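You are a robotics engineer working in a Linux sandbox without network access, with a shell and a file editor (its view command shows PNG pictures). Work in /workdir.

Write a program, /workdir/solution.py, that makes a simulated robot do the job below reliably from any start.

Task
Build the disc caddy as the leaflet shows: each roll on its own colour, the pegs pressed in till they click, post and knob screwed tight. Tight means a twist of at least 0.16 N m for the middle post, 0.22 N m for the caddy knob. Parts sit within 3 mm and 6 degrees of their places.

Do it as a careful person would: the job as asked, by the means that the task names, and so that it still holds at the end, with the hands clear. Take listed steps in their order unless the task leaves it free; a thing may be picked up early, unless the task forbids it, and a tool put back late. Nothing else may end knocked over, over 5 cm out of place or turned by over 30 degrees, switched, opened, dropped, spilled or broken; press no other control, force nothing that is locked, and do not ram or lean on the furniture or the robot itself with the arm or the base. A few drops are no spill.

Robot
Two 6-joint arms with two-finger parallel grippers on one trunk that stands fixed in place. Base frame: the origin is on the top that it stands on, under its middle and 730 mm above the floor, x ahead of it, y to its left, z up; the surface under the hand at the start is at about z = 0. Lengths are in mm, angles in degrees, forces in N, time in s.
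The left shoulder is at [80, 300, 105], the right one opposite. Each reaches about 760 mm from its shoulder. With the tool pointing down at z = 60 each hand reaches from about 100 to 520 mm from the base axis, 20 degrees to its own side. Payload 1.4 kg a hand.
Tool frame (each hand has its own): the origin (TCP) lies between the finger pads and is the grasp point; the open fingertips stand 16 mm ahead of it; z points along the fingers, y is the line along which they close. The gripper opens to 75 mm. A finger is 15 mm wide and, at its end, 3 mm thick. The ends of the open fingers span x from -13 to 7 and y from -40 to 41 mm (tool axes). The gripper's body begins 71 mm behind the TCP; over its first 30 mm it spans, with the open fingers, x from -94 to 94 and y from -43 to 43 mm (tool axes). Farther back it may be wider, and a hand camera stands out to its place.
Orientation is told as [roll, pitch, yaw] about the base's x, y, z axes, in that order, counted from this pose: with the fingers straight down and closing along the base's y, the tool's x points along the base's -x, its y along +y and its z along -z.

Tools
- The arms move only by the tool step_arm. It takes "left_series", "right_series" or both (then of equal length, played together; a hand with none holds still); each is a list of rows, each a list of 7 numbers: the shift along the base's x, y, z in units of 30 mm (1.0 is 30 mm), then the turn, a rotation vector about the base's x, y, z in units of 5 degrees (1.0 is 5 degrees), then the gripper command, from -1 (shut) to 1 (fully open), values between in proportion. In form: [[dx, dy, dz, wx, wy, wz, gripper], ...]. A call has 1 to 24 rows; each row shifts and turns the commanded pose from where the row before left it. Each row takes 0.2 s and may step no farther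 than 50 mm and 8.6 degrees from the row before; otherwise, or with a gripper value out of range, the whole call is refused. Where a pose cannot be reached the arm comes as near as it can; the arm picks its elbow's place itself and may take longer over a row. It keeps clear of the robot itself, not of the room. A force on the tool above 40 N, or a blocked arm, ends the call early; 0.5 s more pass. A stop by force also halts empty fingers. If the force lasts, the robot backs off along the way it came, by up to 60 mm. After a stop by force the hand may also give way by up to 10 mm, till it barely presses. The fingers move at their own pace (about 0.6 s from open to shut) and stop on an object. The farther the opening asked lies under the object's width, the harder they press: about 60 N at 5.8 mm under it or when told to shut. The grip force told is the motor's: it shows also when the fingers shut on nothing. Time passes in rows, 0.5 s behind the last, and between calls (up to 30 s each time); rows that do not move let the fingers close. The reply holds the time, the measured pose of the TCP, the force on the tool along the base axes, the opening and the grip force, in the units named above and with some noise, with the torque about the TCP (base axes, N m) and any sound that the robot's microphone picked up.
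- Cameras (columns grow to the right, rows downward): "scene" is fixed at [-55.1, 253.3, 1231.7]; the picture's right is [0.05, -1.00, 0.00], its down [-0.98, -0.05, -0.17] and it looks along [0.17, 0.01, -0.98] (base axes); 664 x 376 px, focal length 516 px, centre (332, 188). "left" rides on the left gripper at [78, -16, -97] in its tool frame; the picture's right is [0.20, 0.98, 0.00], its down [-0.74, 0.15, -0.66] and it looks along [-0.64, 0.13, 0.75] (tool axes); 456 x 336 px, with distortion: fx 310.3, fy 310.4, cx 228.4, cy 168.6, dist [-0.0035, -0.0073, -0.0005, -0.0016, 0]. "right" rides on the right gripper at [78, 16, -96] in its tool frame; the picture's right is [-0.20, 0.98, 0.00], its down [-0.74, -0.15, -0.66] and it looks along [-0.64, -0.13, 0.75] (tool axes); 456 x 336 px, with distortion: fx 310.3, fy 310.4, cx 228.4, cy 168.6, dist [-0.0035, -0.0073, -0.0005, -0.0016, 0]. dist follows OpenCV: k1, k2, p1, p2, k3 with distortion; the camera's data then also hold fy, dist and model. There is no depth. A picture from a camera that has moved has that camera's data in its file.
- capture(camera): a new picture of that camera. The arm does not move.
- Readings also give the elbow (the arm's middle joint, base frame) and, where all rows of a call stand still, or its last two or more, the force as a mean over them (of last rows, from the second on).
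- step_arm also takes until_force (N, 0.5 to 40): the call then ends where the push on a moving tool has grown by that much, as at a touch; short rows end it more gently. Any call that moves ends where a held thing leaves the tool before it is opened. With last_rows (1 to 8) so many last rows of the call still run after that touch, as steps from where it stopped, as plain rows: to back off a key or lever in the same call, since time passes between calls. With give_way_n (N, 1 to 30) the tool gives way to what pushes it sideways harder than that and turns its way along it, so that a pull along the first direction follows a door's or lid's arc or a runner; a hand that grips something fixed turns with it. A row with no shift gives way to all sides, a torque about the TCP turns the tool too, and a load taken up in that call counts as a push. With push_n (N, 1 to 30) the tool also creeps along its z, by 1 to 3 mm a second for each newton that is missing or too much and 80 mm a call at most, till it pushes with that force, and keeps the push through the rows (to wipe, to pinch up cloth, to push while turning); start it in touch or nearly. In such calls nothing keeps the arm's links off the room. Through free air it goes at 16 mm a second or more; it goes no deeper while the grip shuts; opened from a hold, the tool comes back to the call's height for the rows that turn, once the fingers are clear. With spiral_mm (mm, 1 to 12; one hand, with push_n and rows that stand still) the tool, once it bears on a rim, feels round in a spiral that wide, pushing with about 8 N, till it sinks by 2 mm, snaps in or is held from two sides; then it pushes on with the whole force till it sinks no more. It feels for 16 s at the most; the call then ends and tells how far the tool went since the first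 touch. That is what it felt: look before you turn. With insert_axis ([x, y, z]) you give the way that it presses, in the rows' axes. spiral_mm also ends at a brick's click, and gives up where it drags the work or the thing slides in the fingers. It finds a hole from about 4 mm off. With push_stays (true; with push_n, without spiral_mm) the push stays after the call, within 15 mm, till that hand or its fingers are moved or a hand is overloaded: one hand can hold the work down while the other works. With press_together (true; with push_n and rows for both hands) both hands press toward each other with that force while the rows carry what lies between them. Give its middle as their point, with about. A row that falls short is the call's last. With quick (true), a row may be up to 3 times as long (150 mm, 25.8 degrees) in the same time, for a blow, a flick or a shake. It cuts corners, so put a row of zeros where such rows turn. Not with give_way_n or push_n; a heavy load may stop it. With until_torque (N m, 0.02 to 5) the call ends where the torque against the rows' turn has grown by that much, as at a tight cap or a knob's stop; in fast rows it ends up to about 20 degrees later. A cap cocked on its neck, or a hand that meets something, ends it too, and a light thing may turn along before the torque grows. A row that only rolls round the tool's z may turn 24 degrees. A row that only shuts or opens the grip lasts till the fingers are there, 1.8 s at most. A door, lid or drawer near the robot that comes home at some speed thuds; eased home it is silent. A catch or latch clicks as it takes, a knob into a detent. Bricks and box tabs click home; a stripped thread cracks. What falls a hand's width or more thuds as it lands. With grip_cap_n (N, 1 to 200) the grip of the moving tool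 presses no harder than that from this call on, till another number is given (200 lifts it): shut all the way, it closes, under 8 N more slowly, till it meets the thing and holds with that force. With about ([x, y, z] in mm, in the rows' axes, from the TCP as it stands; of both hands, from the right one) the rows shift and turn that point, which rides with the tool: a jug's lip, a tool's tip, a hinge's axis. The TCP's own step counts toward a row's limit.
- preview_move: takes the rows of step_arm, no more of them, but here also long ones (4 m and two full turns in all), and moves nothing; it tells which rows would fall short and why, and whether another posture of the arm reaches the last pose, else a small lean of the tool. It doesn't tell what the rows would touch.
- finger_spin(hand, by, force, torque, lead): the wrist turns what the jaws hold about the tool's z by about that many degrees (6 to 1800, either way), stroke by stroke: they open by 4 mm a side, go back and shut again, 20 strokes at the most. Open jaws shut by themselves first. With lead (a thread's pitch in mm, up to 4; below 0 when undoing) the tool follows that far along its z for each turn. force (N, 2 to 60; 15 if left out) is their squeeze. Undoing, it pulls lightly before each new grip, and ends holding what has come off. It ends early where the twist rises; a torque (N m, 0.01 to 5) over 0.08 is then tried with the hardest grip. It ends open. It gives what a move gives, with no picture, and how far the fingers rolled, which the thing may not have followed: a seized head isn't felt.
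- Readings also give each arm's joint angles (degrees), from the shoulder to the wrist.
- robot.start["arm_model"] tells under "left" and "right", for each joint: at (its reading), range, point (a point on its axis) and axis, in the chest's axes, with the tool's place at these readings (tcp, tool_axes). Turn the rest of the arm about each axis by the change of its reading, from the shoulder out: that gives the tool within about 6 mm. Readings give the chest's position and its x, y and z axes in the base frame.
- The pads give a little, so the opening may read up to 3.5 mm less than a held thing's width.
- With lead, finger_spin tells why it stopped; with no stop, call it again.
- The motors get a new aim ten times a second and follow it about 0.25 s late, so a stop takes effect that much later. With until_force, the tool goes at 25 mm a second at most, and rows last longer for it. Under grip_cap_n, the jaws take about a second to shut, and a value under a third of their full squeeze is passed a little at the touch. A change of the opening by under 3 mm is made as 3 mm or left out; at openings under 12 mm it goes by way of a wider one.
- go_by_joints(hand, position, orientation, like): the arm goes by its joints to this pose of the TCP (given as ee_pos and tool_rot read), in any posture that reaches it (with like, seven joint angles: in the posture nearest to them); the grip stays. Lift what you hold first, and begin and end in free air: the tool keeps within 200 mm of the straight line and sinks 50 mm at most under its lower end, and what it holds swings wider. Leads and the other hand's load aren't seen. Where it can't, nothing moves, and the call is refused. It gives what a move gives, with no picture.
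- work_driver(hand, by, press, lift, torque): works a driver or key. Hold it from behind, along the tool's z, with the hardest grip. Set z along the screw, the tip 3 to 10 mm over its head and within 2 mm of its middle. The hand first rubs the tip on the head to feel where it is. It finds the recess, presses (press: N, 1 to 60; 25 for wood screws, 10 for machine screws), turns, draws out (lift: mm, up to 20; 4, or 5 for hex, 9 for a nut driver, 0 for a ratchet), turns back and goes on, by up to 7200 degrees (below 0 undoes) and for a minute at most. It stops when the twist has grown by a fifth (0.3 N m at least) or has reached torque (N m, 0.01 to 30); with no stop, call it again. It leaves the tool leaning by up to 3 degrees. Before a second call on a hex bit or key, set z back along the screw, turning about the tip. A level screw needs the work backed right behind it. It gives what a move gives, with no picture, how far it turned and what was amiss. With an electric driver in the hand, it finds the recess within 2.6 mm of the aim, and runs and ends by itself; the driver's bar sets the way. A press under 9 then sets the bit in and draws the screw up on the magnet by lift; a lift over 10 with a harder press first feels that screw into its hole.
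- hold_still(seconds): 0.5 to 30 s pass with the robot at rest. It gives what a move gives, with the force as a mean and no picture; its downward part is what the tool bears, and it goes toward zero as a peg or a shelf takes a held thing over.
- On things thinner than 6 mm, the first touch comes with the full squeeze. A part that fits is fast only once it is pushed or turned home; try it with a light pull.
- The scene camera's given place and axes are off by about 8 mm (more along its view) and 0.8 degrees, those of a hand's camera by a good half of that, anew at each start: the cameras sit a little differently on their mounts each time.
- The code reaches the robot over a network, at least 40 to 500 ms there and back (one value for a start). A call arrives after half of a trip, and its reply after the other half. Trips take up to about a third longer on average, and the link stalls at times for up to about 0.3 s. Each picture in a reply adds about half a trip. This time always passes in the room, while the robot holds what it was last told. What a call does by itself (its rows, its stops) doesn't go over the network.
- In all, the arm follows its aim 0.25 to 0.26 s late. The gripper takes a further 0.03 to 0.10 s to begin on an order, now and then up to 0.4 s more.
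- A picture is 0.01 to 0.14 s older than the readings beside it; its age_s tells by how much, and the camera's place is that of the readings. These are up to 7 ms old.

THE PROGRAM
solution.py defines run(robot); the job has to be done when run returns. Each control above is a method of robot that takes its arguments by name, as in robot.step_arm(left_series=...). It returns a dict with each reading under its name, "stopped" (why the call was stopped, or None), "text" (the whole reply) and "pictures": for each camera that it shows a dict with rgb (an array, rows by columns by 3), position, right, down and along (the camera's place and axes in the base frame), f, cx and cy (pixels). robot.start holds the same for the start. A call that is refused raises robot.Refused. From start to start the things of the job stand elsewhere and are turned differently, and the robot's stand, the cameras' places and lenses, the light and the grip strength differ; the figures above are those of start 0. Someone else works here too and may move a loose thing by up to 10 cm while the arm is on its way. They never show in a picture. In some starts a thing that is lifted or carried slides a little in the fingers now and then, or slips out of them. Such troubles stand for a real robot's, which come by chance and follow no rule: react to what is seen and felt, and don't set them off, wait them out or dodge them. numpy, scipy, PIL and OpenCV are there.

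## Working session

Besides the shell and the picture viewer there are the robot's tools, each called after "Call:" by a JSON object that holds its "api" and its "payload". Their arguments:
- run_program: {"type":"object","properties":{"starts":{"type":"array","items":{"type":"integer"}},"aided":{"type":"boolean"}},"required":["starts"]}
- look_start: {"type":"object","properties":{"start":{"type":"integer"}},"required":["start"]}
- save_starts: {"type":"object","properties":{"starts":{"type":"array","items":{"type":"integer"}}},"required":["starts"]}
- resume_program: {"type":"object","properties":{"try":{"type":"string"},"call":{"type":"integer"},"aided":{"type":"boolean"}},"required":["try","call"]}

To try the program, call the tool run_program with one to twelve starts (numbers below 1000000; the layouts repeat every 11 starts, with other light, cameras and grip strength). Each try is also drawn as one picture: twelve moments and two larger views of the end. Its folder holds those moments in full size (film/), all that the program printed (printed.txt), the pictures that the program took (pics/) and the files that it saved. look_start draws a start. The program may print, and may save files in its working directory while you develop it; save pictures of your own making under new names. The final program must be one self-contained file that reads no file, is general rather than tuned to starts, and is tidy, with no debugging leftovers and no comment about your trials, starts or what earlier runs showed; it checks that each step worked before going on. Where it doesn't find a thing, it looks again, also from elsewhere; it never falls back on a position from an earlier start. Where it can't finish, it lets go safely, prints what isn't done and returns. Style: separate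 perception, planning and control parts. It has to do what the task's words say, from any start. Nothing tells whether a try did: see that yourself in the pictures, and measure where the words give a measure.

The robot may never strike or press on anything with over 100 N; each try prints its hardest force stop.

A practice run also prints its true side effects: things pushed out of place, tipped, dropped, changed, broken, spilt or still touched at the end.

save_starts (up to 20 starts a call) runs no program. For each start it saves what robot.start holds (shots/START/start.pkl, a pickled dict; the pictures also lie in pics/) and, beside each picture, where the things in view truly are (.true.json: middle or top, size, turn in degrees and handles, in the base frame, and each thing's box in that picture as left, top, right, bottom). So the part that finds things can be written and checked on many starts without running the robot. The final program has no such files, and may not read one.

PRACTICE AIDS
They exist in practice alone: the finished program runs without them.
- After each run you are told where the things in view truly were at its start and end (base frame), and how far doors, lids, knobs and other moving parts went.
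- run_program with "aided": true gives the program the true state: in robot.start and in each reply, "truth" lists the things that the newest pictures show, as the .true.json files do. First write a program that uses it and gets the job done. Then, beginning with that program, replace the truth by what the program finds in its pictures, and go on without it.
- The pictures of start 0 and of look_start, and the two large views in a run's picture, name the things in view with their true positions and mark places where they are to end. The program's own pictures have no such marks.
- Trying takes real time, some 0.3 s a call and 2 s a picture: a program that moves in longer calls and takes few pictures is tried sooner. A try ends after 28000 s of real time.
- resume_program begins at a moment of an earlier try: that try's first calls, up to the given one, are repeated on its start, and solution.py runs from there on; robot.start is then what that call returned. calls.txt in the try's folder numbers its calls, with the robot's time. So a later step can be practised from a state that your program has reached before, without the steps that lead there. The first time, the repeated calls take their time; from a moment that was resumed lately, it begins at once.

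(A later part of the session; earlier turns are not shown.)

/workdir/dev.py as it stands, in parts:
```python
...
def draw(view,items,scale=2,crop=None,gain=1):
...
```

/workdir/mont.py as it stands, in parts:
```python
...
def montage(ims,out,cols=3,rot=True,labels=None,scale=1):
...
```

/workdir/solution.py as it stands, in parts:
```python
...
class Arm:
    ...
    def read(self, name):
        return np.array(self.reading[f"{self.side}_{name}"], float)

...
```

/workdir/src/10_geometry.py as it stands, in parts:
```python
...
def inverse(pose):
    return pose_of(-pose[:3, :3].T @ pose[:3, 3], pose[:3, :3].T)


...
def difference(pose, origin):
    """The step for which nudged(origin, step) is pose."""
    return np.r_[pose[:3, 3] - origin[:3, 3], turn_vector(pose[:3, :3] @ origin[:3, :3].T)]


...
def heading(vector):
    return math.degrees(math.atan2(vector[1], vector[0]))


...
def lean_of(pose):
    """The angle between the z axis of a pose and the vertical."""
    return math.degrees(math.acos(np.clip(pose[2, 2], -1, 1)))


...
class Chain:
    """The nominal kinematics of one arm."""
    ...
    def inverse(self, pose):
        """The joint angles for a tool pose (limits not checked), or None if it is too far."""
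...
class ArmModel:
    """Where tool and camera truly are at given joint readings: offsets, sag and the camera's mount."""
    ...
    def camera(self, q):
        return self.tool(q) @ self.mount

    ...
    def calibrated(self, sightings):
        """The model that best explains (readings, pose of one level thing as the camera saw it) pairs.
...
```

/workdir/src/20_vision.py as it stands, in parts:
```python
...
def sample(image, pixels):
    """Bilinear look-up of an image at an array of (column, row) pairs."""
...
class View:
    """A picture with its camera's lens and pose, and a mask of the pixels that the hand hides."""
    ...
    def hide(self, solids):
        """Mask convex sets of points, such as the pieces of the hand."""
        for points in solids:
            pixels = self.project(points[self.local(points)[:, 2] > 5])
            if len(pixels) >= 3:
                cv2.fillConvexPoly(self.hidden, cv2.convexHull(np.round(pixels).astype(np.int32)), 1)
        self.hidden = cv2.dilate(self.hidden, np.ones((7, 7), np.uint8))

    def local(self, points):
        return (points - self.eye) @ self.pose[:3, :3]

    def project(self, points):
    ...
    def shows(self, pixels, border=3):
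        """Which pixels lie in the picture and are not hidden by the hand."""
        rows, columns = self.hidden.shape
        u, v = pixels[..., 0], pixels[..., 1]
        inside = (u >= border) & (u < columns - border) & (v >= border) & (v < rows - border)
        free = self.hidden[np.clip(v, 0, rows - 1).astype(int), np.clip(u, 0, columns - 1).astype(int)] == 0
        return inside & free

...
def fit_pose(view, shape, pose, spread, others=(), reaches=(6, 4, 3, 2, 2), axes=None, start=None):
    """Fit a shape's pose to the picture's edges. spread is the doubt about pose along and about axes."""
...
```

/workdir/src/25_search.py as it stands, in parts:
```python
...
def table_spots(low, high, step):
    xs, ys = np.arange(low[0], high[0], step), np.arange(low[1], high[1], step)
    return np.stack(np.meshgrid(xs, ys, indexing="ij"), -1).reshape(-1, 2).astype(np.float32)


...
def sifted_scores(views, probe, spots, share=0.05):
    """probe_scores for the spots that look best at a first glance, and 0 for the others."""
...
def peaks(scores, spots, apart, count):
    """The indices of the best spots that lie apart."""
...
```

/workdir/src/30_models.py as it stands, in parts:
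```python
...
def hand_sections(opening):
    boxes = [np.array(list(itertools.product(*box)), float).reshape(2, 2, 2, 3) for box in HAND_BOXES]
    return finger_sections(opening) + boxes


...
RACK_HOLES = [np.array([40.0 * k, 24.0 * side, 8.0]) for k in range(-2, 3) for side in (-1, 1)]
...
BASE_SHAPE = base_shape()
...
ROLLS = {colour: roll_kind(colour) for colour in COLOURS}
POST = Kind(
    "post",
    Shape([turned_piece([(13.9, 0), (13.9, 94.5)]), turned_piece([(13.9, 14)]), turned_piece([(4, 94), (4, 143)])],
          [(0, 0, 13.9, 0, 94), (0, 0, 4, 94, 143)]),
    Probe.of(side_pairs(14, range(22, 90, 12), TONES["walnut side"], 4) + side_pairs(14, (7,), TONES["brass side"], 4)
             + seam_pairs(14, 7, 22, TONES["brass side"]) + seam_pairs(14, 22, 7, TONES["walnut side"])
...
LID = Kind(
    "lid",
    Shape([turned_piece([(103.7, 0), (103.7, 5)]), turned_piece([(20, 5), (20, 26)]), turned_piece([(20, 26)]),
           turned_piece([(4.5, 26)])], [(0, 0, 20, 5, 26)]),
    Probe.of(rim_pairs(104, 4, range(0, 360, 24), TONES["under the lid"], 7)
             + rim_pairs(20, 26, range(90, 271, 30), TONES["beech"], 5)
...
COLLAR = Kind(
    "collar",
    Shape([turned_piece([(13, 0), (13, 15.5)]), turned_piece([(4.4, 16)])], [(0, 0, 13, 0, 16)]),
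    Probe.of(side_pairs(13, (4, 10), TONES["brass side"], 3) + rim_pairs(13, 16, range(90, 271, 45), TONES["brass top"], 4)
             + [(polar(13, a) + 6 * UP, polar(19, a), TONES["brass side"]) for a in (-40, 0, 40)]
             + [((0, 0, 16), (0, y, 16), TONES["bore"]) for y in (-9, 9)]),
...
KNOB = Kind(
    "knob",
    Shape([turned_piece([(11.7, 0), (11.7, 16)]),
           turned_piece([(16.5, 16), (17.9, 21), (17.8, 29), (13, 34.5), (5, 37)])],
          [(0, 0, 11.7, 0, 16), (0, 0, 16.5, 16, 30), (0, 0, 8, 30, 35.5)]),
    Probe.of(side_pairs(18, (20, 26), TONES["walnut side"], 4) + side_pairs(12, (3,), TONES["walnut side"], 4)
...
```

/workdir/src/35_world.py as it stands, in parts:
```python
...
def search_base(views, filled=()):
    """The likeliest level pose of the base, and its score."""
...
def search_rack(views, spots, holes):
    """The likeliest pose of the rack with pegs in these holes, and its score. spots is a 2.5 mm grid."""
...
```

```bash
cd /workdir && cat src/50_planning.py src/60_control.py x1.py devlog.py dev.py mk.sh
```

```text
# ======================================================================================
# Planning
# ======================================================================================

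# The robot's camera mast and the arms' feet, as cylinders (x, y, radius, top)
ROBOT_CYLINDERS = [(0, 0, 45, 900), (60, 300, 55, 145), (60, -300, 55, 145)]
UPPER_ARM_RADIUS = 38.0


def clearance(model, pose, points, cylinders=()):
    """How far points of the hand stay from upright cylinders and from the robot itself."""
    points, q = carry(pose, points), model.angles(pose)
    if q is None:
        return -99.0
    shoulder, elbow = model.chain.frames(q)[1][1:3]
    along = np.clip((points - shoulder) @ (elbow - shoulder) / UPPER_ARM ** 2, 0, 1)[:, None]
    least = np.linalg.norm(points - shoulder - along * (elbow - shoulder), axis=1).min() - UPPER_ARM_RADIUS
    for x, y, radius, top in [*ROBOT_CYLINDERS, *cylinders]:
        if math.hypot(x - pose[0, 3], y - pose[1, 3]) < radius + 220:
            side, over = np.hypot(points[:, 0] - x, points[:, 1] - y) - radius, points[:, 2] - top
            least = min(least, np.where((side > 0) & (over > 0), np.hypot(side, over), np.maximum(side, over)).min())
    return float(least)


def at_height(pose, height):
    return raised(pose, height - pose[2, 3])


def reachable(model, pose, margin=4.0):
    """The pose, tipped outward about the tool's point if the wrist needs that; None if out of reach."""
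    axis = polar(1, model.bearing(pose[:3, 3]) - 90)
    for tilt in np.arange(0, 56, 1.5):
        tipped = pose_of(pose[:3, 3], turn(axis * tilt) @ pose[:3, :3])
        if model.margin(tipped) >= margin:
            return tipped
    return None


def straight_path(model, start, goal):
    """Joint readings along the straight line between two tool poses."""
    step = difference(goal, start)
    count = int(max(length(step[:3]) / 15, length(step[3:]) / 5)) + 1
    return [model.angles(nudged(start, step * (k + 1) / count)) for k in range(count)]


def joint_path(*stations):
    path = []
    for start, goal in zip(stations, stations[1:]):
        path += list(np.linspace(start, goal, int(abs(goal - start).max() / 3) + 2)[1:])
    return path


def above(model, pose, points, floor):
    """The lowest reachable pose over this one at which the hand's points are above the floor."""
    for _ in range(12):
        tipped = reachable(model, pose)
        if tipped is None:
            return None
        lack = floor - carry(tipped, points)[:, 2].min()
        if lack < 1:
            return tipped
        pose = raised(pose, lack + 1)
    return tipped


def crossing(model, start, goal, points, floor):
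    """The poses over start and goal, and the joint path between them, which swings at the shorter reach."""
    foot = model.chain.foot
    reaches = [length((pose[:3, 3] - foot)[:2]) for pose in (start, goal)]
    inner = max(min(reaches), 240.0)
    stations = []
    for pose, reach in zip((start, goal), reaches):
        pulled = shifted(pose, polar(min(inner - reach, 0), model.bearing(pose[:3, 3])))
        stations += [above(model, pose, points, floor), above(model, pulled, points, floor)]
    if any(station is None for station in stations):
        return None
    first, first_inner, last, last_inner = stations
    swing = abs(model.bearing(start[:3, 3]) - model.bearing(goal[:3, 3]))
    route = (first, first_inner, last_inner, last) if swing > 20 else (first, last)
    return first, joint_path(*map(model.angles, route)), last


def survey_poses(model, floor):
    """Poses from which the hand's camera overlooks what this arm reaches, far ring first."""
    sign = model.chain.sign
    rings = [(215, 12, 0, bearing) for bearing in (95, 60, 25, -10, -45, -78)]
    rings += [(190, 0, 100, bearing) for bearing in (-78, -40, 0, 40)]
    poses = [tool_pose(model.chain.foot * [1, 1, 0] + polar(reach, sign * bearing) + (floor + 17) * UP,
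                       sign * (bearing + yaw), pitch) for reach, pitch, yaw, bearing in rings]
    return [pose for pose in (reachable(model, pose) for pose in poses) if pose is not None]


def calibration_poses(model, centre, floor, count):
    """Poses as unlike as can be, from which the camera sees the whole base between the open fingers."""
    bearing, options = model.bearing(centre), []
    for yaw, distance, pitch in itertools.product(range(-90, 91, 15), range(50, 351, 25), (0, 15, 30)):
        spot = centre * [1, 1, 0] - polar(distance, bearing + yaw)
        pose = reachable(model, tool_pose(spot + (floor + 17) * UP, bearing + yaw, pitch))
        if pose is None or spot[0] > centre[0] + 20:
            continue
        x, y, depth = carry(inverse(pose @ model.mount), centre + BASE_TOP * UP)
        if abs(x / depth) < 0.25 and -0.3 < y / depth < -0.05 \
                and clearance(model, pose, hand_points(FULL_OPENING)[::5]) > 30:
            options.append((model.angles(pose), pose, depth))
    options = [option for option in options if option[2] < min(depth for *_, depth in options) + 110]
    chosen = [min(options, key=lambda option: abs(option[0][5]) + option[2])] if options else []
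    while 0 < len(chosen) < count:
        chosen.append(max(options, key=lambda option: min(
            length((option[0] - other[0]) * [1, 1, 1, 1, 1, 0.4]) for other in chosen)))
    return [pose for _, pose, _ in sorted(chosen, key=lambda option: option[0][5])]


# ======================================================================================
# Control
# ======================================================================================

class Trouble(Exception):
    """A step did not go as planned."""


class Arm:
    """One arm, moved in terms of where its tool truly is."""

    FRICTION_BAND = np.array([0.22, 0.33, 0.28, 0.28, 0.24, 0.3])

    def __init__(self, robot, side):
        self.robot, self.side, self.reading = robot, side, robot.start
        self.chain = Chain(side)
        first = View(robot.start["pictures"][side])
        mount = find_mount([first], inverse(self.read_pose) @ first.pose, self.opening)
        self.model = ArmModel(self.chain, mount)
        self.calibrated = False
        self.jaw = 1.0
        self.lead = np.zeros(6)

    def read(self, name):
        return np.array(self.reading[f"{self.side}_{name}"], float)

    @property
    def read_pose(self):
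        rotation = Rotation.from_euler("xyz", self.read("tool_rot"), degrees=True).as_matrix()
        return pose_of(self.read("ee_pos"), rotation @ TOOL_DOWN)

    @property
    def angles(self):
        return self.chain.inverse(self.read_pose)

    @property
    def tool(self):
        return self.model.tool(self.angles)

    @property
    def opening(self):
        return float(self.read("opening"))

    def look(self):
        view = View(self.robot.capture(camera=self.side)["pictures"][self.side], self.model.mount)
        view.hide(corners.reshape(8, 3) for corners in hand_sections(self.opening)[:11])
        view.angles = self.angles
        view.pose = self.model.camera(view.angles)
        return view

    def send(self, steps, **options):
        """Play steps (shift in mm, turn in degrees). Gives the reason for an early end, or None."""
        rows = [[*map(float, np.asarray(step) / [30, 30, 30, 5, 5, 5]), self.jaw] for step in steps]
        for first in range(0, len(rows), 24):
            self.reading = self.robot.step_arm(**{f"{self.side}_series": rows[first:first + 24]}, **options)
            if self.reading["stopped"]:
                break
        return self.reading["stopped"]

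    def follow(self, path, pace=40.0, rest=0, **options):
        """Go through joint readings at up to pace mm a row, each joint's aim leading by its friction band."""
        if any(q is None for q in path):
            raise Trouble("a pose is out of reach")
        path = np.array([self.angles, *path])
        aims, lead = [path[0] + self.lead], self.lead
        for before, after in zip(path, path[1:]):
            lead = np.clip(lead + 6 * (after - before), -self.FRICTION_BAND, self.FRICTION_BAND)
            aims.append(after + lead)
        poses = [self.chain.forward(q) for q in aims]
        steps = [difference(after, before) for before, after in zip(poses, poses[1:])]
        run = np.cumsum([0] + [max(length(step[:3]) / pace, length(step[3:]) / min(pace / 2, 8)) + 1e-6
                               for step in steps])
        for count in itertools.count(1):
            speeds = np.minimum(1, np.minimum(np.arange(1, count + 1) / 2, np.arange(count, 0, -1) / 2.5))
            if speeds.sum() >= run[-1]:
                break
        stops = np.r_[0, np.cumsum(speeds)] * run[-1] / speeds.sum()
        poses = [self.chain.forward(q) for q in np.array([np.interp(stops, run, q) for q in np.array(aims).T]).T]
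        steps = [difference(after, before) for before, after in zip(poses, poses[1:])]
        stopped = self.send(steps + [np.zeros(6)] * rest, **options)
        self.lead = np.clip(aims[-1] - self.angles, -self.FRICTION_BAND, self.FRICTION_BAND)
        return stopped

    def glide(self, goal, pace=25.0, **options):
        """Go straight to a pose."""
        return self.follow(straight_path(self.model, self.tool, goal), pace, **options)

    def settle(self, goal, point=(0, 0, 0), tolerance=0.6, tries=8):
        """Correct the pose until a point of the tool is within tolerance across. Gives what is left."""
        for attempt in range(tries + 1):
            miss = carry(goal, point) - carry(self.tool, point)
            turned = length(difference(goal, self.tool)[3:])
            if attempt == tries or length(miss[:2]) < tolerance and abs(miss[2]) < tolerance + 0.7 and turned < 0.8:
                return length(miss[:2])
            self.glide(goal)

    def travel(self, goal, floor, load=np.zeros((0, 3))):
        """Rise till hand and load are above the floor, cross over, and come down to the goal."""
        plan = crossing(self.model, self.tool, goal, np.vstack([hand_points(FULL_OPENING)[::7], load]), floor)
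        if plan is None:
            raise Trouble("no way to a pose")
        first, path, last = plan
        for leg in (lambda: self.glide(first, 35), lambda: self.follow(path, rest=1), lambda: self.glide(goal, rest=1)):
            stopped = leg()
            if stopped:
                raise Trouble(f"stopped on the way: {stopped}")

    def set_jaws(self, opening, **options):
        self.jaw = float(np.clip(2 * opening / FULL_OPENING - 1, -1, 1))
        self.send([np.zeros(6)], **options)


def run(robot):
    arms=[Arm(robot,s) for s in('left','right')]
    for arm in arms:
        arm.glide(reachable(arm.model,at_height(arm.tool,190)))
    for arm in arms[::-1]:
        arm.travel(reachable(arm.model,tool_pose(arm.chain.foot*[1,1,0]+[190,0,215],0,10)),165)
    for arm in arms[:1]:
        arm.set_jaws(0); views=[]
        for p in survey_poses(arm.model,165):
            arm.travel(p,160); views.append(arm.look())
        found=[search_base([v]) for v in views]; note([round(s,2) for _,s in found])
        k=int(np.argmax([s for _,s in found])); base=found[k][0]; note(base[:3,3],heading(base[:3,0]))
        arm.set_jaws(75)
        for p in calibration_poses(arm.model,base[:3,3],165,8):
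            arm.travel(p,160); arm.look(); note(arm.angles,difference(arm.tool,p))
        rng=np.random.default_rng(0)
        p0=tool_pose([250,280,185],0,15); arm.travel(p0,160)
        for i in range(6):
            g=shifted(p0,rng.normal(size=3)*2); e=[]
            for k in range(5):
                arm.glide(g); e.append((carry(arm.tool,[0,0,60])-carry(g,[0,0,60])))
            note('settle',*e)


# ---- development log (not part of the final program)
import pickle as _pk, traceback as _tb, time as _time
LOG = []
NOTES = open('notes.txt', 'w')
def note(*a):
    with np.printoptions(precision=2, suppress=True, linewidth=200):
        print(f'[{_Proxy.calls} p{_Proxy.pics} t{_Proxy.t:.0f}]', *a, file=NOTES, flush=True)
class _Proxy:
    calls = 0; pics = 0; t = 0
    def __init__(s, r): s._r = r
    def __getattr__(s, n):
        a = getattr(s._r, n)
        if not callable(a) or isinstance(a, type): return a
        def f(**k):
            _Proxy.calls += 1
            r = a(**k); _Proxy.t = r.get('time', _Proxy.t)
            if n == 'capture': _Proxy.pics += 1
            LOG.append(dict(kind=n, n=_Proxy.calls, pic=_Proxy.pics, args=k, r={x: y for x, y in r.items() if x != 'pictures'},
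                            meta={c: {x: y for x, y in p.items() if x != 'rgb'} for c, p in (r.get('pictures') or {}).items()}))
            ex = [l for l in r.get('text', '').split('\n') if l and not l.startswith(('left_', 'right_', 'chest', 'time', 'left joints', 'right joints'))]
            if n != 'capture' and (ex or r.get('stopped')): note('  !', n, r.get('stopped'), ex)
            return r
        return f
_look = Arm.look
def _logged_look(self):
    v = _look(self); v.index = _Proxy.pics
    LOG.append(dict(kind='view', pic=v.index, side=self.side, angles=v.angles, pose=v.pose.copy(), opening=self.opening, mount=self.model.mount, errors=self.model.errors))
    return v
Arm.look = _logged_look
_fit_pose = fit_pose
def fit_pose(view, shape, pose, *a, **k):
    f = _fit_pose(view, shape, pose, *a, **k)
    names = {id(x.shape): x.name for x in [POST, PEG, LID, COLLAR, KNOB, *ROLLS.values()]}; names[id(BASE_SHAPE)] = 'base'; names[id(RACK_SHAPE)] = 'rack'
    if hasattr(view, 'index') and id(shape) in names:
        LOG.append(dict(kind='fit', pic=view.index, name=names[id(shape)], cam=view.pose.copy(), prior=pose.copy(), pose=f.pose.copy(), support=f.support, count=f.count))
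    return f
_run = run
def run(robot):
    t0 = _time.time()
    try: _run(_Proxy(robot))
    except Exception: note(_tb.format_exc()); print(_tb.format_exc()[-700:])
    finally:
        note('real', _time.time() - t0, 'cpu', _time.process_time())
        _pk.dump((robot.start, LOG), open('log.pkl', 'wb'))
import glob, pickle, sys, json
for f in sorted(glob.glob('/workdir/src/*.py')): exec(compile(open(f).read(),f,'exec'))
from mont import montage, bgr
np.set_printoptions(precision=2,suppress=True,linewidth=170)
def draw(view,items,scale=2,crop=None,gain=1):
    im=cv2.resize(np.clip(view.rgb[:,:,::-1]*gain,0,255).astype(np.uint8),None,fx=scale,fy=scale,interpolation=cv2.INTER_CUBIC)
    for k,it in enumerate(items):
        px=it if isinstance(it,np.ndarray) else outline(view,it[0],it[1],spacing=max(1.5,6/scale)).pixels
        for u in px: cv2.circle(im,tuple(np.round((u+.5)*scale-.5).astype(int)),0 if scale<3 else 1,[(0,0,255),(0,255,0),(255,255,0),(255,0,255)][k%4],-1)
    if crop is not None:
        c,w,h=crop; c=(np.array(c)*scale).astype(int); im=cv2.copyMakeBorder(im,h,h,w,w,0)[max(c[1]+h//2,0):,max(c[0]+w//2,0):][:h,:w]
    return im
#!/bin/bash
# usage: mk.sh [extra files...]  -> solution.py
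cd /workdir; cat src/*.py "$@" > solution.py; python -m py_compile solution.py
```

```bash
cd /workdir && git add -A src *.py *.sh >/dev/null 2>&1; git commit -qm "framework" ; cat mont.py devba.py; ls runs runs/007_start6 runs/007_start6/pics | head -60; cat shots/6/pics/*scene.true.json | head -c 5000; ls shots/6 shots/6/pics
```

```text
import cv2, numpy as np, pickle, sys
def montage(ims,out,cols=3,rot=True,labels=None,scale=1):
    L=[]
    for i,im in enumerate(ims):
        im=np.ascontiguousarray(im)
        if rot: im=cv2.rotate(im,cv2.ROTATE_180)
        if scale!=1: im=cv2.resize(im,None,fx=scale,fy=scale,interpolation=cv2.INTER_CUBIC if scale>1 else cv2.INTER_AREA)
        if labels is not None: cv2.putText(im,str(labels[i]),(4,16),0,.5,(0,255,255),1)
        L.append(im)
    h=max(i.shape[0] for i in L); w=max(i.shape[1] for i in L)
    L=[cv2.copyMakeBorder(i,0,h-i.shape[0],0,w-i.shape[1],0) for i in L]
    while len(L)%cols: L.append(np.zeros_like(L[0]))
    cv2.imwrite(out,np.vstack([np.hstack(L[i:i+cols]) for i in range(0,len(L),cols)]))
def bgr(pic): return pic['rgb'][:,:,::-1]
exec(open('/workdir/dev.py').read())
CH={h:Chain(h) for h in('left','right')}
def read_tool(r,h): return pose_of(r[h+'_ee_pos'],Rotation.from_euler('xyz',r[h+'_tool_rot'],degrees=True).as_matrix()@TOOL_DOWN)
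def mount_of(start,h): return inverse(read_tool(start,h))@told_camera_pose(start['pictures'][h])
def hulldist(view,piece,pose,px):
    p=view.project(carry(pose,piece.points)); ring=cv2.convexHull(p.astype(np.float32),returnPoints=False).ravel()
    a=p[ring]; e=np.roll(a,-1,0)-a; ok=np.linalg.norm(e,axis=1)>.02; a=a[ok]; n=unit(e[ok][:,::-1]*[1,-1])
    return (px@n.T-(a*n).sum(1)).max(1)
def measure(view,shape,pose,reach,others=()):
    l=outline(view,shape,pose,others,spacing=2.5); g,s=nearest_edges(view,l,reach); ok=s>6
    px=l.pixels+l.normals*g[:,None]
    return [(k,px[ok&(l.piece==k)]) for k in np.unique(l.piece[ok])]
def resid(view,shape,pose,m): return np.concatenate([hulldist(view,shape.pieces[k],pose,px) for k,px in m]) if m else np.zeros(0)
def true_tool(h,q,th):
    ch=CH[h]; return ch.forward(q+th[:6]+np.r_[0,th[6:10],0]*(ch.weight_torques(q)-[0,0,0,0,0,0]))
def true_cam(h,q,th,mount): return true_tool(h,q,th)@nudged(mount,th[10:16])
def solve(views,build,D,sig,reaches,nuis=(.3,.3,.3,.1,.1,.1),verbose=True,w0=.15):
    """build(D,i)->(campose,focal scale,[(shape,pose)]); D dict, sig dict of prior sigmas"""
    D=dict(D); D0=dict(D); names=list(sig); n=len(names); N=[np.zeros(6) for v in views]; f0=[v.focal.copy() for v in views]
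    def setup(i,DD,dn):
        cp,fs,items=build(DD,i); views[i].pose=nudged(cp,dn); views[i].focal=f0[i]*fs; return items
    for reach in reaches:
        H=np.zeros((n+6*len(views),)*2); b=np.zeros(len(H)); allr=[]
        for i,v in enumerate(views):
            items=setup(i,D,N[i]); M=[measure(v,s,p,reach) for s,p in items]
            def f(DD,dn): 
                it=setup(i,DD,dn); return np.concatenate([resid(v,s,p,m) for (s,p),m in zip(it,M)])
            r=f(D,N[i]); allr.append(r)
            J=np.array([(f(dict(D,**{k:D[k]+.02}),N[i])-r)/.02 for k in names]+[(f(D,N[i]+e*.02)-r)/.02 for e in np.eye(6)]).T
            w=w0/.09/(1+(r/(reach/4))**2); ix=np.r_[:n,n+6*i:n+6*i+6]
            H[np.ix_(ix,ix)]+=J.T@(J*w[:,None]); b[ix]-=J.T@(w*r)
        pr=np.r_[[sig[k] for k in names],np.ravel(np.broadcast_to(nuis,(len(views),6)))]**-2.; cur=np.r_[[D[k]-D0[k] for k in names],np.ravel(N)]
        x=np.linalg.solve(H+np.diag(pr),b-pr*cur); sd=np.sqrt(np.diag(np.linalg.inv(H+np.diag(pr))))
        for k,d in zip(names,x): D[k]+=d
        N=[a+d for a,d in zip(N,x[n:].reshape(-1,6))]
    for i in range(len(views)): setup(i,D,N[i])
    if verbose: print(' '.join(f'{k}={D[k]:.2f}({s:.2f})' for k,s in zip(names,sd)),'| med',np.median(abs(np.concatenate(allr))).round(3),'nuis',np.std(N,0))
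    solve.N=np.array(N)
    return D
runs:
002_start1
003_start8
004_start8
005_start8
006_start8
007_start6
007_start9

runs/007_start6:
calls.txt
film
film.png
log.pkl
notes.txt
pics
printed.txt
solution.py

runs/007_start6/pics:
000_left.json
000_left.png
000_right.json
000_right.png
000_scene.json
000_scene.png
016_left.json
016_left.png
020_left.json
020_left.png
025_left.json
025_left.png
030_left.json
030_left.png
035_left.json
035_left.png
039_left.json
039_left.png
044_left.json
044_left.png
049_left.json
049_left.png
054_left.json
054_left.png
059_left.json
059_left.png
067_left.json
067_left.png
072_left.json
072_left.png
076_left.json
076_left.png
081_left.json
081_left.png
086_left.json
086_left.png
091_left.json
091_left.png
096_left.json
096_left.png
{"time_s": 0.0, "things": [{"name": "caddy base", "centre": [248.0, 312.0, 18.0], "size": [212.0, 212.0, 36.0], "yaw": -97.0, "tilt": 0, "foot_top_z": [0.0, 36.0], "box": [298, 166, 369, 220]}, {"name": "disc roll", "centre": [270.0, 44.0, 24.0], "size": [50.0, 50.0, 48.0], "yaw": 84.0, "tilt": 0, "foot_top_z": [0.0, 48.0], "box": [372, 239, 392, 265]}, {"name": "disc roll", "centre": [156.0, 136.0, 24.0], "size": [50.0, 50.0, 48.0], "yaw": 78.0, "tilt": 0, "foot_top_z": [0.0, 48.0], "box": [320, 228, 338, 253]}, {"name": "disc roll", "centre": [254.0, 148.0, 24.0], "size": [50.0, 50.0, 48.0], "yaw": 94.0, "tilt": 0, "foot_top_z": [0.0, 48.0], "box": [350, 214, 369, 239]}, {"name": "disc roll", "centre": [190.0, 52.0, 24.0], "size": [50.0, 50.0, 48.0], "yaw": 84.0, "tilt": 0, "foot_top_z": [0.0, 48.0], "box": [344, 246, 363, 273]}, {"name": "disc roll", "centre": [374.0, 140.0, 24.0], "size": [50.0, 50.0, 48.0], "yaw": 101.0, "tilt": 0, "foot_top_z": [0.0, 48.0], "box": [389, 203, 408, 228]}, {"name": "caddy lid",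 "centre": [385.0, 576.0, 13.0], "size": [208.0, 208.0, 26.0], "yaw": 86.0, "tilt": 0, "foot_top_z": [0.0, 26.0], "handles": [[385.0, 576.0, 16.0]], "box": [314, 113, 369, 152]}, {"name": "brass collar", "centre": [352.0, 52.0, 8.0], "size": [26.0, 26.0, 16.0], "yaw": 107.0, "tilt": 0, "foot_top_z": [0.0, 16.0], "box": [401, 238, 411, 249]}, {"name": "guide peg", "centre": [95.0, 658.0, 48.0], "size": [12.0, 12.0, 81.0], "yaw": 104.0, "tilt": 0, "foot_top_z": [8.0, 89.0], "box": [246, 119, 252, 137]}, {"name": "guide peg", "centre": [105.0, 619.0, 48.0], "size": [12.0, 12.0, 81.0], "yaw": 104.0, "tilt": 0, "foot_top_z": [8.0, 89.0], "box": [252, 125, 258, 143]}, {"name": "guide peg", "centre": [114.0, 581.0, 48.0], "size": [12.0, 12.0, 81.0], "yaw": 104.0, "tilt": 0, "foot_top_z": [8.0, 89.0], "box": [259, 131, 265, 150]}, {"name": "guide peg", "centre": [124.0, 542.0, 48.0], "size": [12.0, 12.0, 81.0], "yaw": 104.0, "tilt": 0, "foot_top_z": [8.0, 89.0], "box": [266, 137, 271, 156]}, {"name": "guide peg", "centre": [134.0, 503.0, 48.0], "size": [12.0, 12.0, 81.0], "yaw": 104.0, "tilt": 0, "foot_top_z": [8.0, 89.0], "box": [273, 144, 278, 163]}, {"name": "guide peg", "centre": [141.0, 670.0, 48.0], "size": [12.0, 12.0, 81.0], "yaw": 104.0, "tilt": 0, "foot_top_z": [8.0, 89.0], "box": [258, 113, 264, 131]}, {"name": "guide peg", "centre": [151.0, 631.0, 48.0], "size": [12.0, 12.0, 81.0], "yaw": 104.0, "tilt": 0, "foot_top_z": [8.0, 89.0], "box": [265, 119, 270, 137]}, {"name": "guide peg", "centre": [161.0, 592.0, 48.0], "size": [12.0, 12.0, 81.0], "yaw": 104.0, "tilt": 0, "foot_top_z": [8.0, 89.0], "box": [272, 125, 277, 144]}]}shots/6:
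pics
start.pkl

shots/6/pics:
000_left.json
000_left.png
000_left.true.json
000_right.json
000_right.png
000_right.true.json
000_scene.json
000_scene.png
000_scene.true.jsonbash: git: command not found
```

View /workdir/start0/pics/000_scene.png

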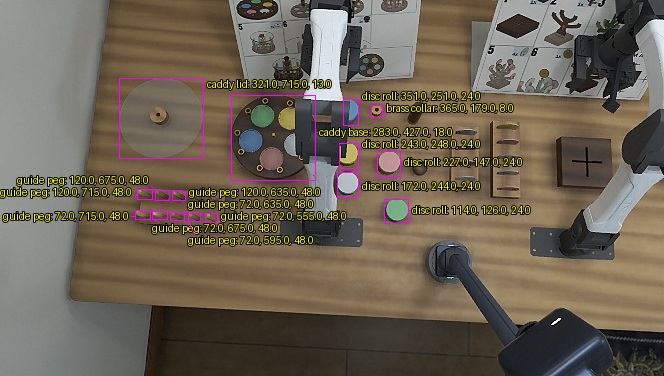

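```bash
cd /workdir && mkdir -p bak && cat > bk.sh <<'E'
#!/bin/bash
d=bak/$(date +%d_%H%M)_$1; mkdir -p $d; cp -r src *.py $d/; echo $d
E
chmod +x bk.sh && ./bk.sh fw && cat > t10.py <<'E'
exec(open('/workdir/dev.py').read())
ims=[]
for s in range(12):
    st=pickle.load(open(f'shots/{s}/start.pkl','rb')); v=View(st['pictures']['scene'])
    xs=np.arange(750,-150,-4.); ys=np.arange(1000,-900,-4.)
    P=np.stack(np.broadcast_arrays(xs[:,None],ys[None],0),-1); px=v.project(P)
    im=sample(v.rgb,px)*v.shows(px)[...,None]
    ims.append(im[:,:,::-1].astype(np.uint8))
montage(ims,'tmp/a.png',cols=3,rot=False,labels=list(range(12)))
E
python t10.py
```

```text
bak/29_0119_fw
```

View /workdir/tmp/a.png

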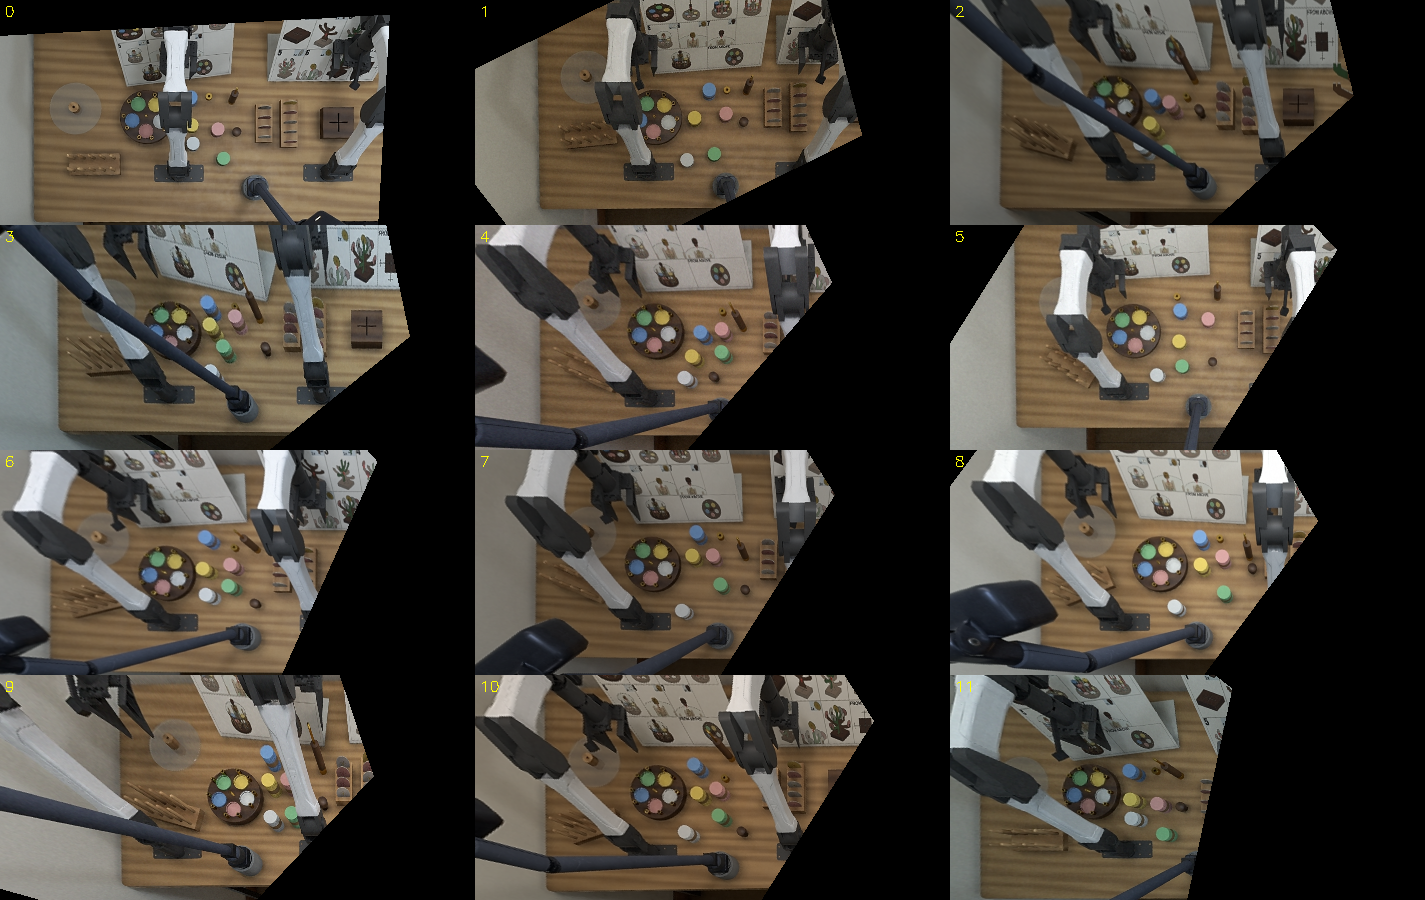

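```bash
cd /workdir && cat >> dev.py <<'E'
def load_views(run):
    start,LOG=pickle.load(open(f'/workdir/runs/{run}/log.pkl','rb')); V={}; last=None
    for e in LOG:
        if e['kind']=='capture': last=e
        if e['kind']=='view':
            side=e['side']; m=dict(last['meta'][side]); m['rgb']=cv2.imread(f'/workdir/runs/{run}/pics/{last["n"]:03d}_{side}.png')[:,:,::-1]
            v=View(m,e['mount']); v.hide(c.reshape(8,3) for c in hand_sections(e['opening'])[:11]); v.angles=e['angles']; v.pose=e['pose']; v.e=e; v.n=last['n']; v.index=e['pic']; V[e['pic']]=v
    return start,LOG,V
E
cat > t11.py <<'E'
exec(open('/workdir/dev.py').read())
import time
start,LOG,V=load_views('007_start6'); V=list(V.values()); print(len(V))
sv,cv=V[:10],V[10:]
model=ArmModel(Chain('left'),V[0].e['mount'])
t=time.time()
sight=[]
for v in cv:
    p,s=search_base([v]); 
    f=fit_pose(v,BASE_SHAPE,p,[30,30,30,6,6,6],reaches=(20,14,10,6,4,3,2,2))
    print(round(s,2),p[:3,3],f.pose[:3,3],round(lean_of(f.pose),1),round(f.support,2),f.count)
    sight.append((v.angles,inverse(v.pose)@f.pose))
print(time.time()-t)
m2,base,mis=model.calibrated(sight); print(m2.errors,difference(m2.mount,model.mount),base[:3,3],heading(base[:3,0]),mis,time.time()-t)
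for v in V: v.pose=m2.camera(v.angles)
spots=table_spots((0,-500),(600,800),2.5)
for k in [*ROLLS.values(),POST,LID,COLLAR,KNOB]:
    t=time.time(); sc=sifted_scores(sv,k.probe,spots); pk=peaks(sc,spots,30,3)
    print(k.name,[(spots[i].round().tolist(),round(sc[i],2)) for i in pk],round(time.time()-t,1))
t=time.time(); p,s=search_rack(sv,spots,RACK_HOLES); print(p[:3,3],heading(p[:3,0]),s,time.time()-t)
pickle.dump(m2.errors,open('tmp/e.pkl','wb'))
montage([draw(v,[],1) for v in sv],'tmp/a.png',cols=4,scale=.8,labels=range(10))
E
python t11.py
```

```text
[ WARN:0@0.288] global loadsave.cpp:275 findDecoder imread_('/workdir/runs/007_start6/pics/013_left.png'): can't open/read file: check file path/integrity
Traceback (most recent call last):
  File "/workdir/t11.py", line 3, in <module>
    start,LOG,V=load_views('007_start6'); V=list(V.values()); print(len(V))
                ~~~~~~~~~~^^^^^^^^^^^^^^
  File "<string>", line 18, in load_views
TypeError: 'NoneType' object is not subscriptable
```

View /workdir/tmp/a.png

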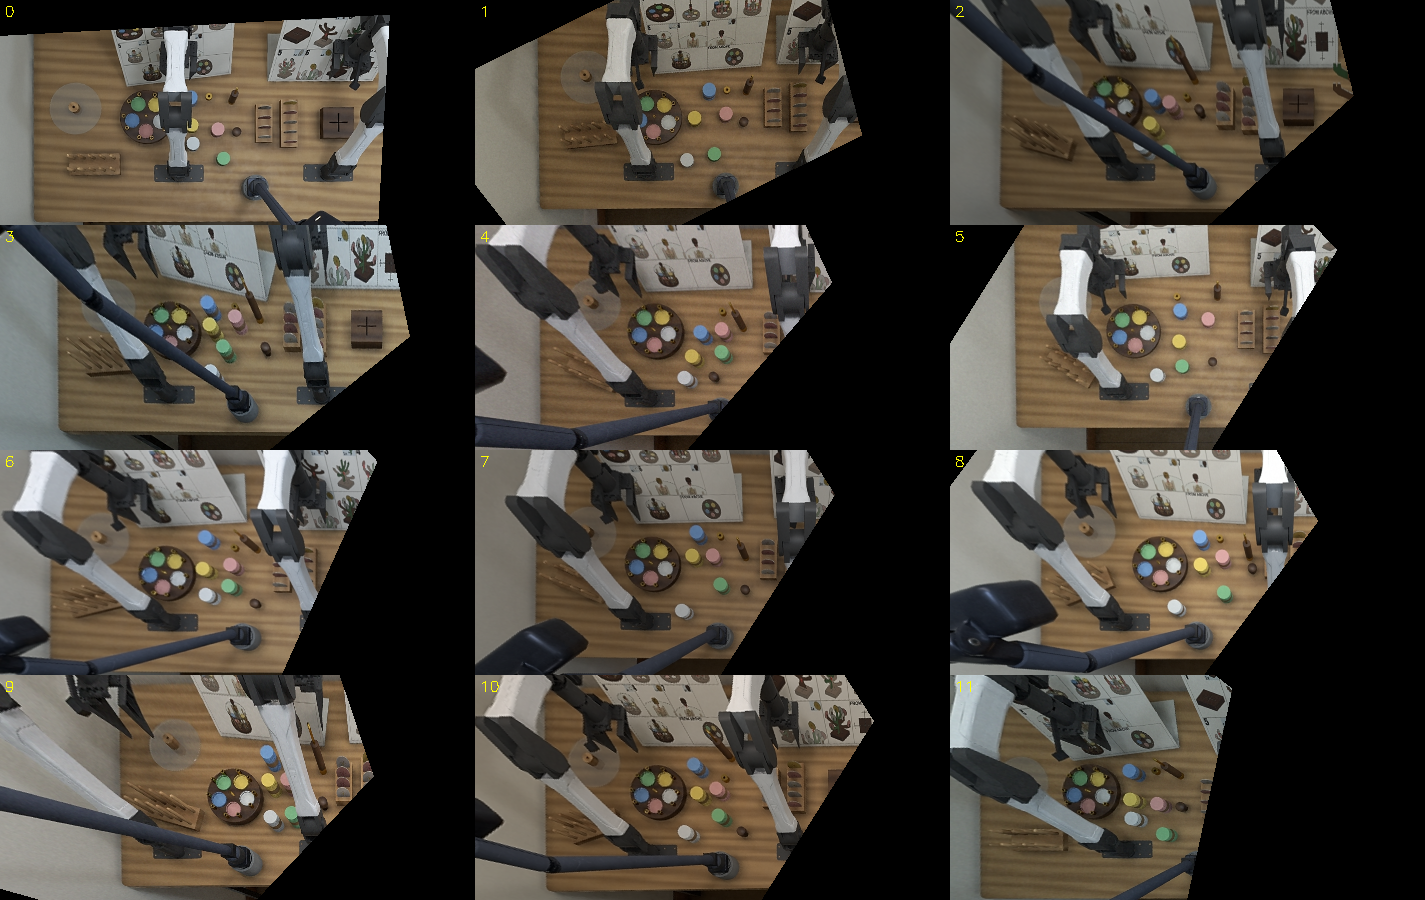

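```bash
cd /workdir && python - <<'E'
s=open('dev.py').read()
s=s.replace("V={}; last=None","V={}; last=None\n    files=sorted(f for f in glob.glob(f'/workdir/runs/{run}/pics/*.png') if not f.split('/')[-1].startswith('000'))\n    files.sort(key=lambda f:int(f.split('/')[-1].split('_')[0]))")
s=s.replace("""cv2.imread(f'/workdir/runs/{run}/pics/{last["n"]:03d}_{side}.png')""","cv2.imread(files[last['pic']-1])")
open('dev.py','w').write(s)
E
head -20 runs/007_start6/calls.txt | cut -c1-150; python t11.py
```

```text
1 1.9 s step_arm
2 3.5 s step_arm
3 4.3 s step_arm
4 6.3 s step_arm
5 7.4 s step_arm
6 8.2 s step_arm
7 10.2 s step_arm
8 11.2 s step_arm
9 12.4 s step_arm
10 13.3 s step_arm
11 16.9 s step_arm
12 17.9 s step_arm
13 18.1 s capture
14 18.9 s step_arm
15 21.0 s step_arm
16 22.1 s step_arm
17 22.2 s capture
18 23.1 s step_arm
19 25.1 s step_arm
20 26.2 s step_arm
18
0.71 [240. 320.   0.] [240.88 314.93  -4.32] 2.3 0.79 524
0.71 [240. 320.   0.] [240.89 317.92  -2.16] 2.6 0.78 492
0.69 [245. 320.   0.] [245.47 319.45  -1.3 ] 2.3 0.83 525
0.7 [240. 310.   0.] [244.79 315.66  -3.75] 2.4 0.81 508
0.72 [245. 310.   0.] [245.43 315.51  -1.35] 2.0 0.82 569
0.72 [250. 315.   0.] [248.26 315.56  -0.21] 1.8 0.8 512
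0.7 [255. 315.   0.] [252.49 318.03   1.71] 2.4 0.75 412
0.73 [250. 315.   0.] [249.91 318.76   0.94] 2.2 0.78 532
1.8233838081359863
[-0.1  -1.06 -0.04 -0.81 -1.46  1.68  0.23  0.07  0.04  0.58] [-0.16  0.04  0.35  0.01 -0.27 -0.08] [251.11 308.21   0.05] 28.51818761197081 [2.28 2.66 2.05 1.72 1.41 0.86 2.65 1.82] 2.267362356185913
green roll [([192.0, 45.0], np.float64(0.65)), ([292.0, 330.0], np.float64(0.41)), ([165.0, 32.0], np.float64(0.13))] 0.7
blue roll [([375.0, 135.0], np.float64(0.73)), ([240.0, 358.0], np.float64(0.3)), ([348.0, 150.0], np.float64(0.15))] 0.6
pink roll [([272.0, 38.0], np.float64(0.72)), ([195.0, 310.0], np.float64(0.38)), ([178.0, 285.0], np.float64(0.22))] 0.6
white roll [([158.0, 130.0], np.float64(0.62)), ([225.0, 248.0], np.float64(0.35)), ([470.0, 318.0], np.float64(0.27))] 0.6
yellow roll [([255.0, 142.0], np.float64(0.71)), ([285.0, 265.0], np.float64(0.53)), ([202.0, -118.0], np.float64(0.28))] 0.6
post [([352.0, -40.0], np.float64(0.68)), ([125.0, -30.0], np.float64(0.3)), ([378.0, -60.0], np.float64(0.27))] 0.6
lid [([388.0, 570.0], np.float64(0.73)), ([490.0, 625.0], np.float64(0.27)), ([428.0, 680.0], np.float64(0.27))] 0.8
collar [([352.0, 45.0], np.float64(0.59)), ([352.0, -40.0], np.float64(0.38)), ([295.0, 238.0], np.float64(0.21))] 0.5
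knob [([132.0, -50.0], np.float64(0.63)), ([282.0, 382.0], np.float64(0.39)), ([170.0, 268.0], np.float64(0.38))] 0.4
[141.25 586.25   0.  ] 104.0 0.44513630867004395 0.5778694152832031
```

```bash
cd /workdir && cat > src/33_room.py <<'E'
# ======================================================================================
# Perception: the walls beside the table and the leaflets behind the kit
# ======================================================================================

TABLE_LOW, TABLE_HIGH = (-40.0, -620.0), (620.0, 900.0)
WALL_BEYOND_TABLE = 15.0
LEAFLET_LEAN, LEAFLET_TOP = 0.55, 290.0


def ground_map(view, xs, ys):
    """For a grid on the table: where the view shows it, and where it shows wood."""
    points = np.stack(np.broadcast_arrays(xs[:, None], ys[None], 0.0), -1)
    pixels = view.project(points)
    seen = view.shows(pixels) & (view.local(points)[..., 2] > 40)
    return seen, seen & (sample(view.tones, pixels)[..., 2] > 0.38)


class Room:
    """What the arms have to keep off, apart from the things on the table."""

    def __init__(self, overview):
        self.left, self.right = (sign * self.wall_distance(overview, sign) for sign in (1, -1))
        self.ys = np.arange(TABLE_LOW[1], TABLE_HIGH[1], 5.0)
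        self.leaflet_foot = np.full(len(self.ys), 2000.0)

    @staticmethod
    def wall_distance(overview, sign):
        """Where the table ends on one side. A wall may stand there."""
        distances = np.arange(380.0, 1100.0, 5.0)
        seen, wood = (cells.sum(0) for cells in ground_map(overview, np.arange(-40.0, 520.0, 8.0), sign * distances))
        for k in range(len(distances) - 12):
            if seen[k:k + 12].sum() > 200 and wood[k:k + 3].sum() < 0.08 * seen[k:k + 3].sum() \
                    and wood[k:k + 24].sum() < 0.05 * seen[k:k + 24].sum():
                return distances[k] + WALL_BEYOND_TABLE
        return 2000.0

    def add_leaflets(self, views, cylinders):
        """Note where the table gives way to large sheets that are none of the known things."""
        xs = np.arange(250.0, 720.0, 5.0)
        seen, wood = np.sum([ground_map(view, xs, self.ys) for view in views], axis=0)
        sheet = (seen > 0) & (wood < 0.4 * seen) & (self.ys < self.left - 30) & (self.ys > self.right + 30)
        for x, y, radius, _ in cylinders:
            sheet &= np.hypot(xs[:, None] - x, self.ys - y) > radius + 6
        sheet = cv2.morphologyEx(cv2.medianBlur(sheet.astype(np.uint8), 5), cv2.MORPH_OPEN, np.ones((7, 21)))
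        foot = np.where(sheet.any(0), xs[sheet.argmax(0)], 2000.0)
        foot = cv2.erode(foot[None], np.ones((1, 9)))[0]
        self.leaflet_foot = np.minimum(self.leaflet_foot, foot)

    def clearance(self, points):
        x, y, z = points.T
        ahead = np.interp(y, self.ys, self.leaflet_foot) + LEAFLET_LEAN * z - x
        leaflet = np.maximum(ahead / math.hypot(1, LEAFLET_LEAN), z - LEAFLET_TOP)
        return float(min(leaflet.min(), self.left - y.max(), y.min() - self.right))


E
sed -i '/^TABLE_LOW, TABLE_HIGH/d' src/35_world.py
cat > t12.py <<'E'
exec(open('/workdir/dev.py').read())
for s in range(20):
    st=pickle.load(open(f'shots/{s}/start.pkl','rb')); r=Room(View(st['pictures']['scene'])); print((s,int(r.left),int(r.right)),end=' ')
start,LOG,V=load_views('007_start6'); V=list(V.values())
m2=ArmModel(Chain('left'),V[0].e['mount'],pickle.load(open('tmp/e.pkl','rb')))
for v in V: v.pose=m2.camera(v.angles)
r=Room(View(start['pictures']['scene'])); r.add_leaflets(V,[(251,308,106,0),(388,570,104,0)])
xs=np.arange(720,-40,-2.); ys=np.arange(900,-620,-2.)
P=np.stack(np.broadcast_arrays(xs[:,None],ys[None],0),-1); tot=0; n=1e-6
for v in V:
    px=v.project(P); ok=(v.shows(px)&(v.local(P)[...,2]>40))[...,None]; tot=tot+sample(v.rgb,px)*ok; n=n+ok
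im=np.ascontiguousarray((tot/n)[:,:,::-1].astype(np.uint8))
for y,x in zip(r.ys,r.leaflet_foot): cv2.circle(im,(int((900-y)/2),int((720-x)/2)),1,(0,0,255),-1)
cv2.line(im,(int((900-r.left)/2),0),(int((900-r.left)/2),400),(0,255,0))
cv2.imwrite('tmp/a.png',im)
E
python t12.py
```

```text
(0, 880, -420) (1, 765, -2000) (2, 810, -2000) (3, 395, -495) (4, 755, -2000) (5, 755, -2000) (6, 805, -2000) (7, 770, -2000) (8, 650, -2000) (9, 535, -2000) (10, 735, -2000) (11, 885, -2000) (12, 760, -2000) (13, 855, -2000) (14, 710, -2000) (15, 735, -2000) (16, 775, -2000) (17, 745, -2000) (18, 750, -2000) (19, 625, -2000) 
```

```bash
cd /workdir && python - <<'E'
s=open('src/33_room.py').read()
a=s.index("        for k in range(len(distances) - 12):"); b=s.index("    def add_leaflets")
s=s[:a]+'''        table = np.flatnonzero(wood >= 6)
        if len(table) == 0 or seen[table[-1] + 1:table[-1] + 17].sum() < 500:
            return 2000.0
        return distances[table[-1]] + WALL_BEYOND_TABLE

'''+s[b:]
s=s.replace("np.arange(-40.0, 520.0, 8.0)","np.arange(-40.0, 600.0, 8.0)")
open('src/33_room.py','w').write(s)
E
python t12.py; cat > t13.py <<'E'
exec(open('/workdir/dev.py').read())
for s in range(20):
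    st=pickle.load(open(f'shots/{s}/start.pkl','rb')); v=View(st['pictures']['scene']); r=Room(v)
    xs=np.arange(-40,600,8.); out=[]
    for d in (-45,30):
        P=np.stack(np.broadcast_arrays(xs,r.left+d,0.),-1); px=v.project(P); t=sample(v.tones,px)[v.shows(px)]
        out.append(np.percentile(t[:,2],[50,90]) if len(t) else None)
    print(s,out)
E
python t13.py
```

```text
(0, 875, -515) (1, 760, -2000) (2, 805, -2000) (3, 765, -2000) (4, 750, -2000) (5, 750, -2000) (6, 805, -2000) (7, 765, -2000) (8, 645, -2000) (9, 530, -2000) (10, 730, -2000) (11, 885, -2000) (12, 760, -2000) (13, 850, -2000) (14, 705, -2000) (15, 730, -2000) (16, 770, -2000) (17, 740, -2000) (18, 745, -2000) (19, 620, -2000) 0 [array([0.42, 0.44]), array([0.04, 0.05])]
1 [array([0.53, 0.56]), array([0.13, 0.15])]
2 [array([0.44, 0.46]), array([0.06, 0.08])]
3 [array([0.36, 0.39]), array([-0.02, -0.01])]
4 [array([0.45, 0.48]), array([0.07, 0.09])]
5 [array([0.46, 0.47]), array([0.06, 0.07])]
6 [array([0.4 , 0.43]), array([0.  , 0.05])]
7 [array([0.01, 0.5 ]), array([0.09, 0.1 ])]
8 [array([0.33, 0.47]), array([-0.02,  0.05])]
9 [array([0.45, 0.47]), array([0.07, 0.13])]
10 [array([0.52, 0.56]), array([0.1 , 0.16])]
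11 [array([-0.05,  0.42]), array([0.  , 0.03])]
12 [array([0.4 , 0.46]), array([0.06, 0.1 ])]
13 [array([0.49, 0.51]), array([0.1 , 0.12])]
14 [array([0.41, 0.43]), array([0.02, 0.02])]
15 [array([0.29, 0.47]), array([0.04, 0.07])]
16 [array([0.43, 0.45]), array([0.04, 0.06])]
17 [array([0.47, 0.52]), array([0.1 , 0.12])]
18 [array([0.47, 0.48]), array([0.06, 0.09])]
19 [array([-0.05,  0.43]), array([0.02, 0.04])]
```

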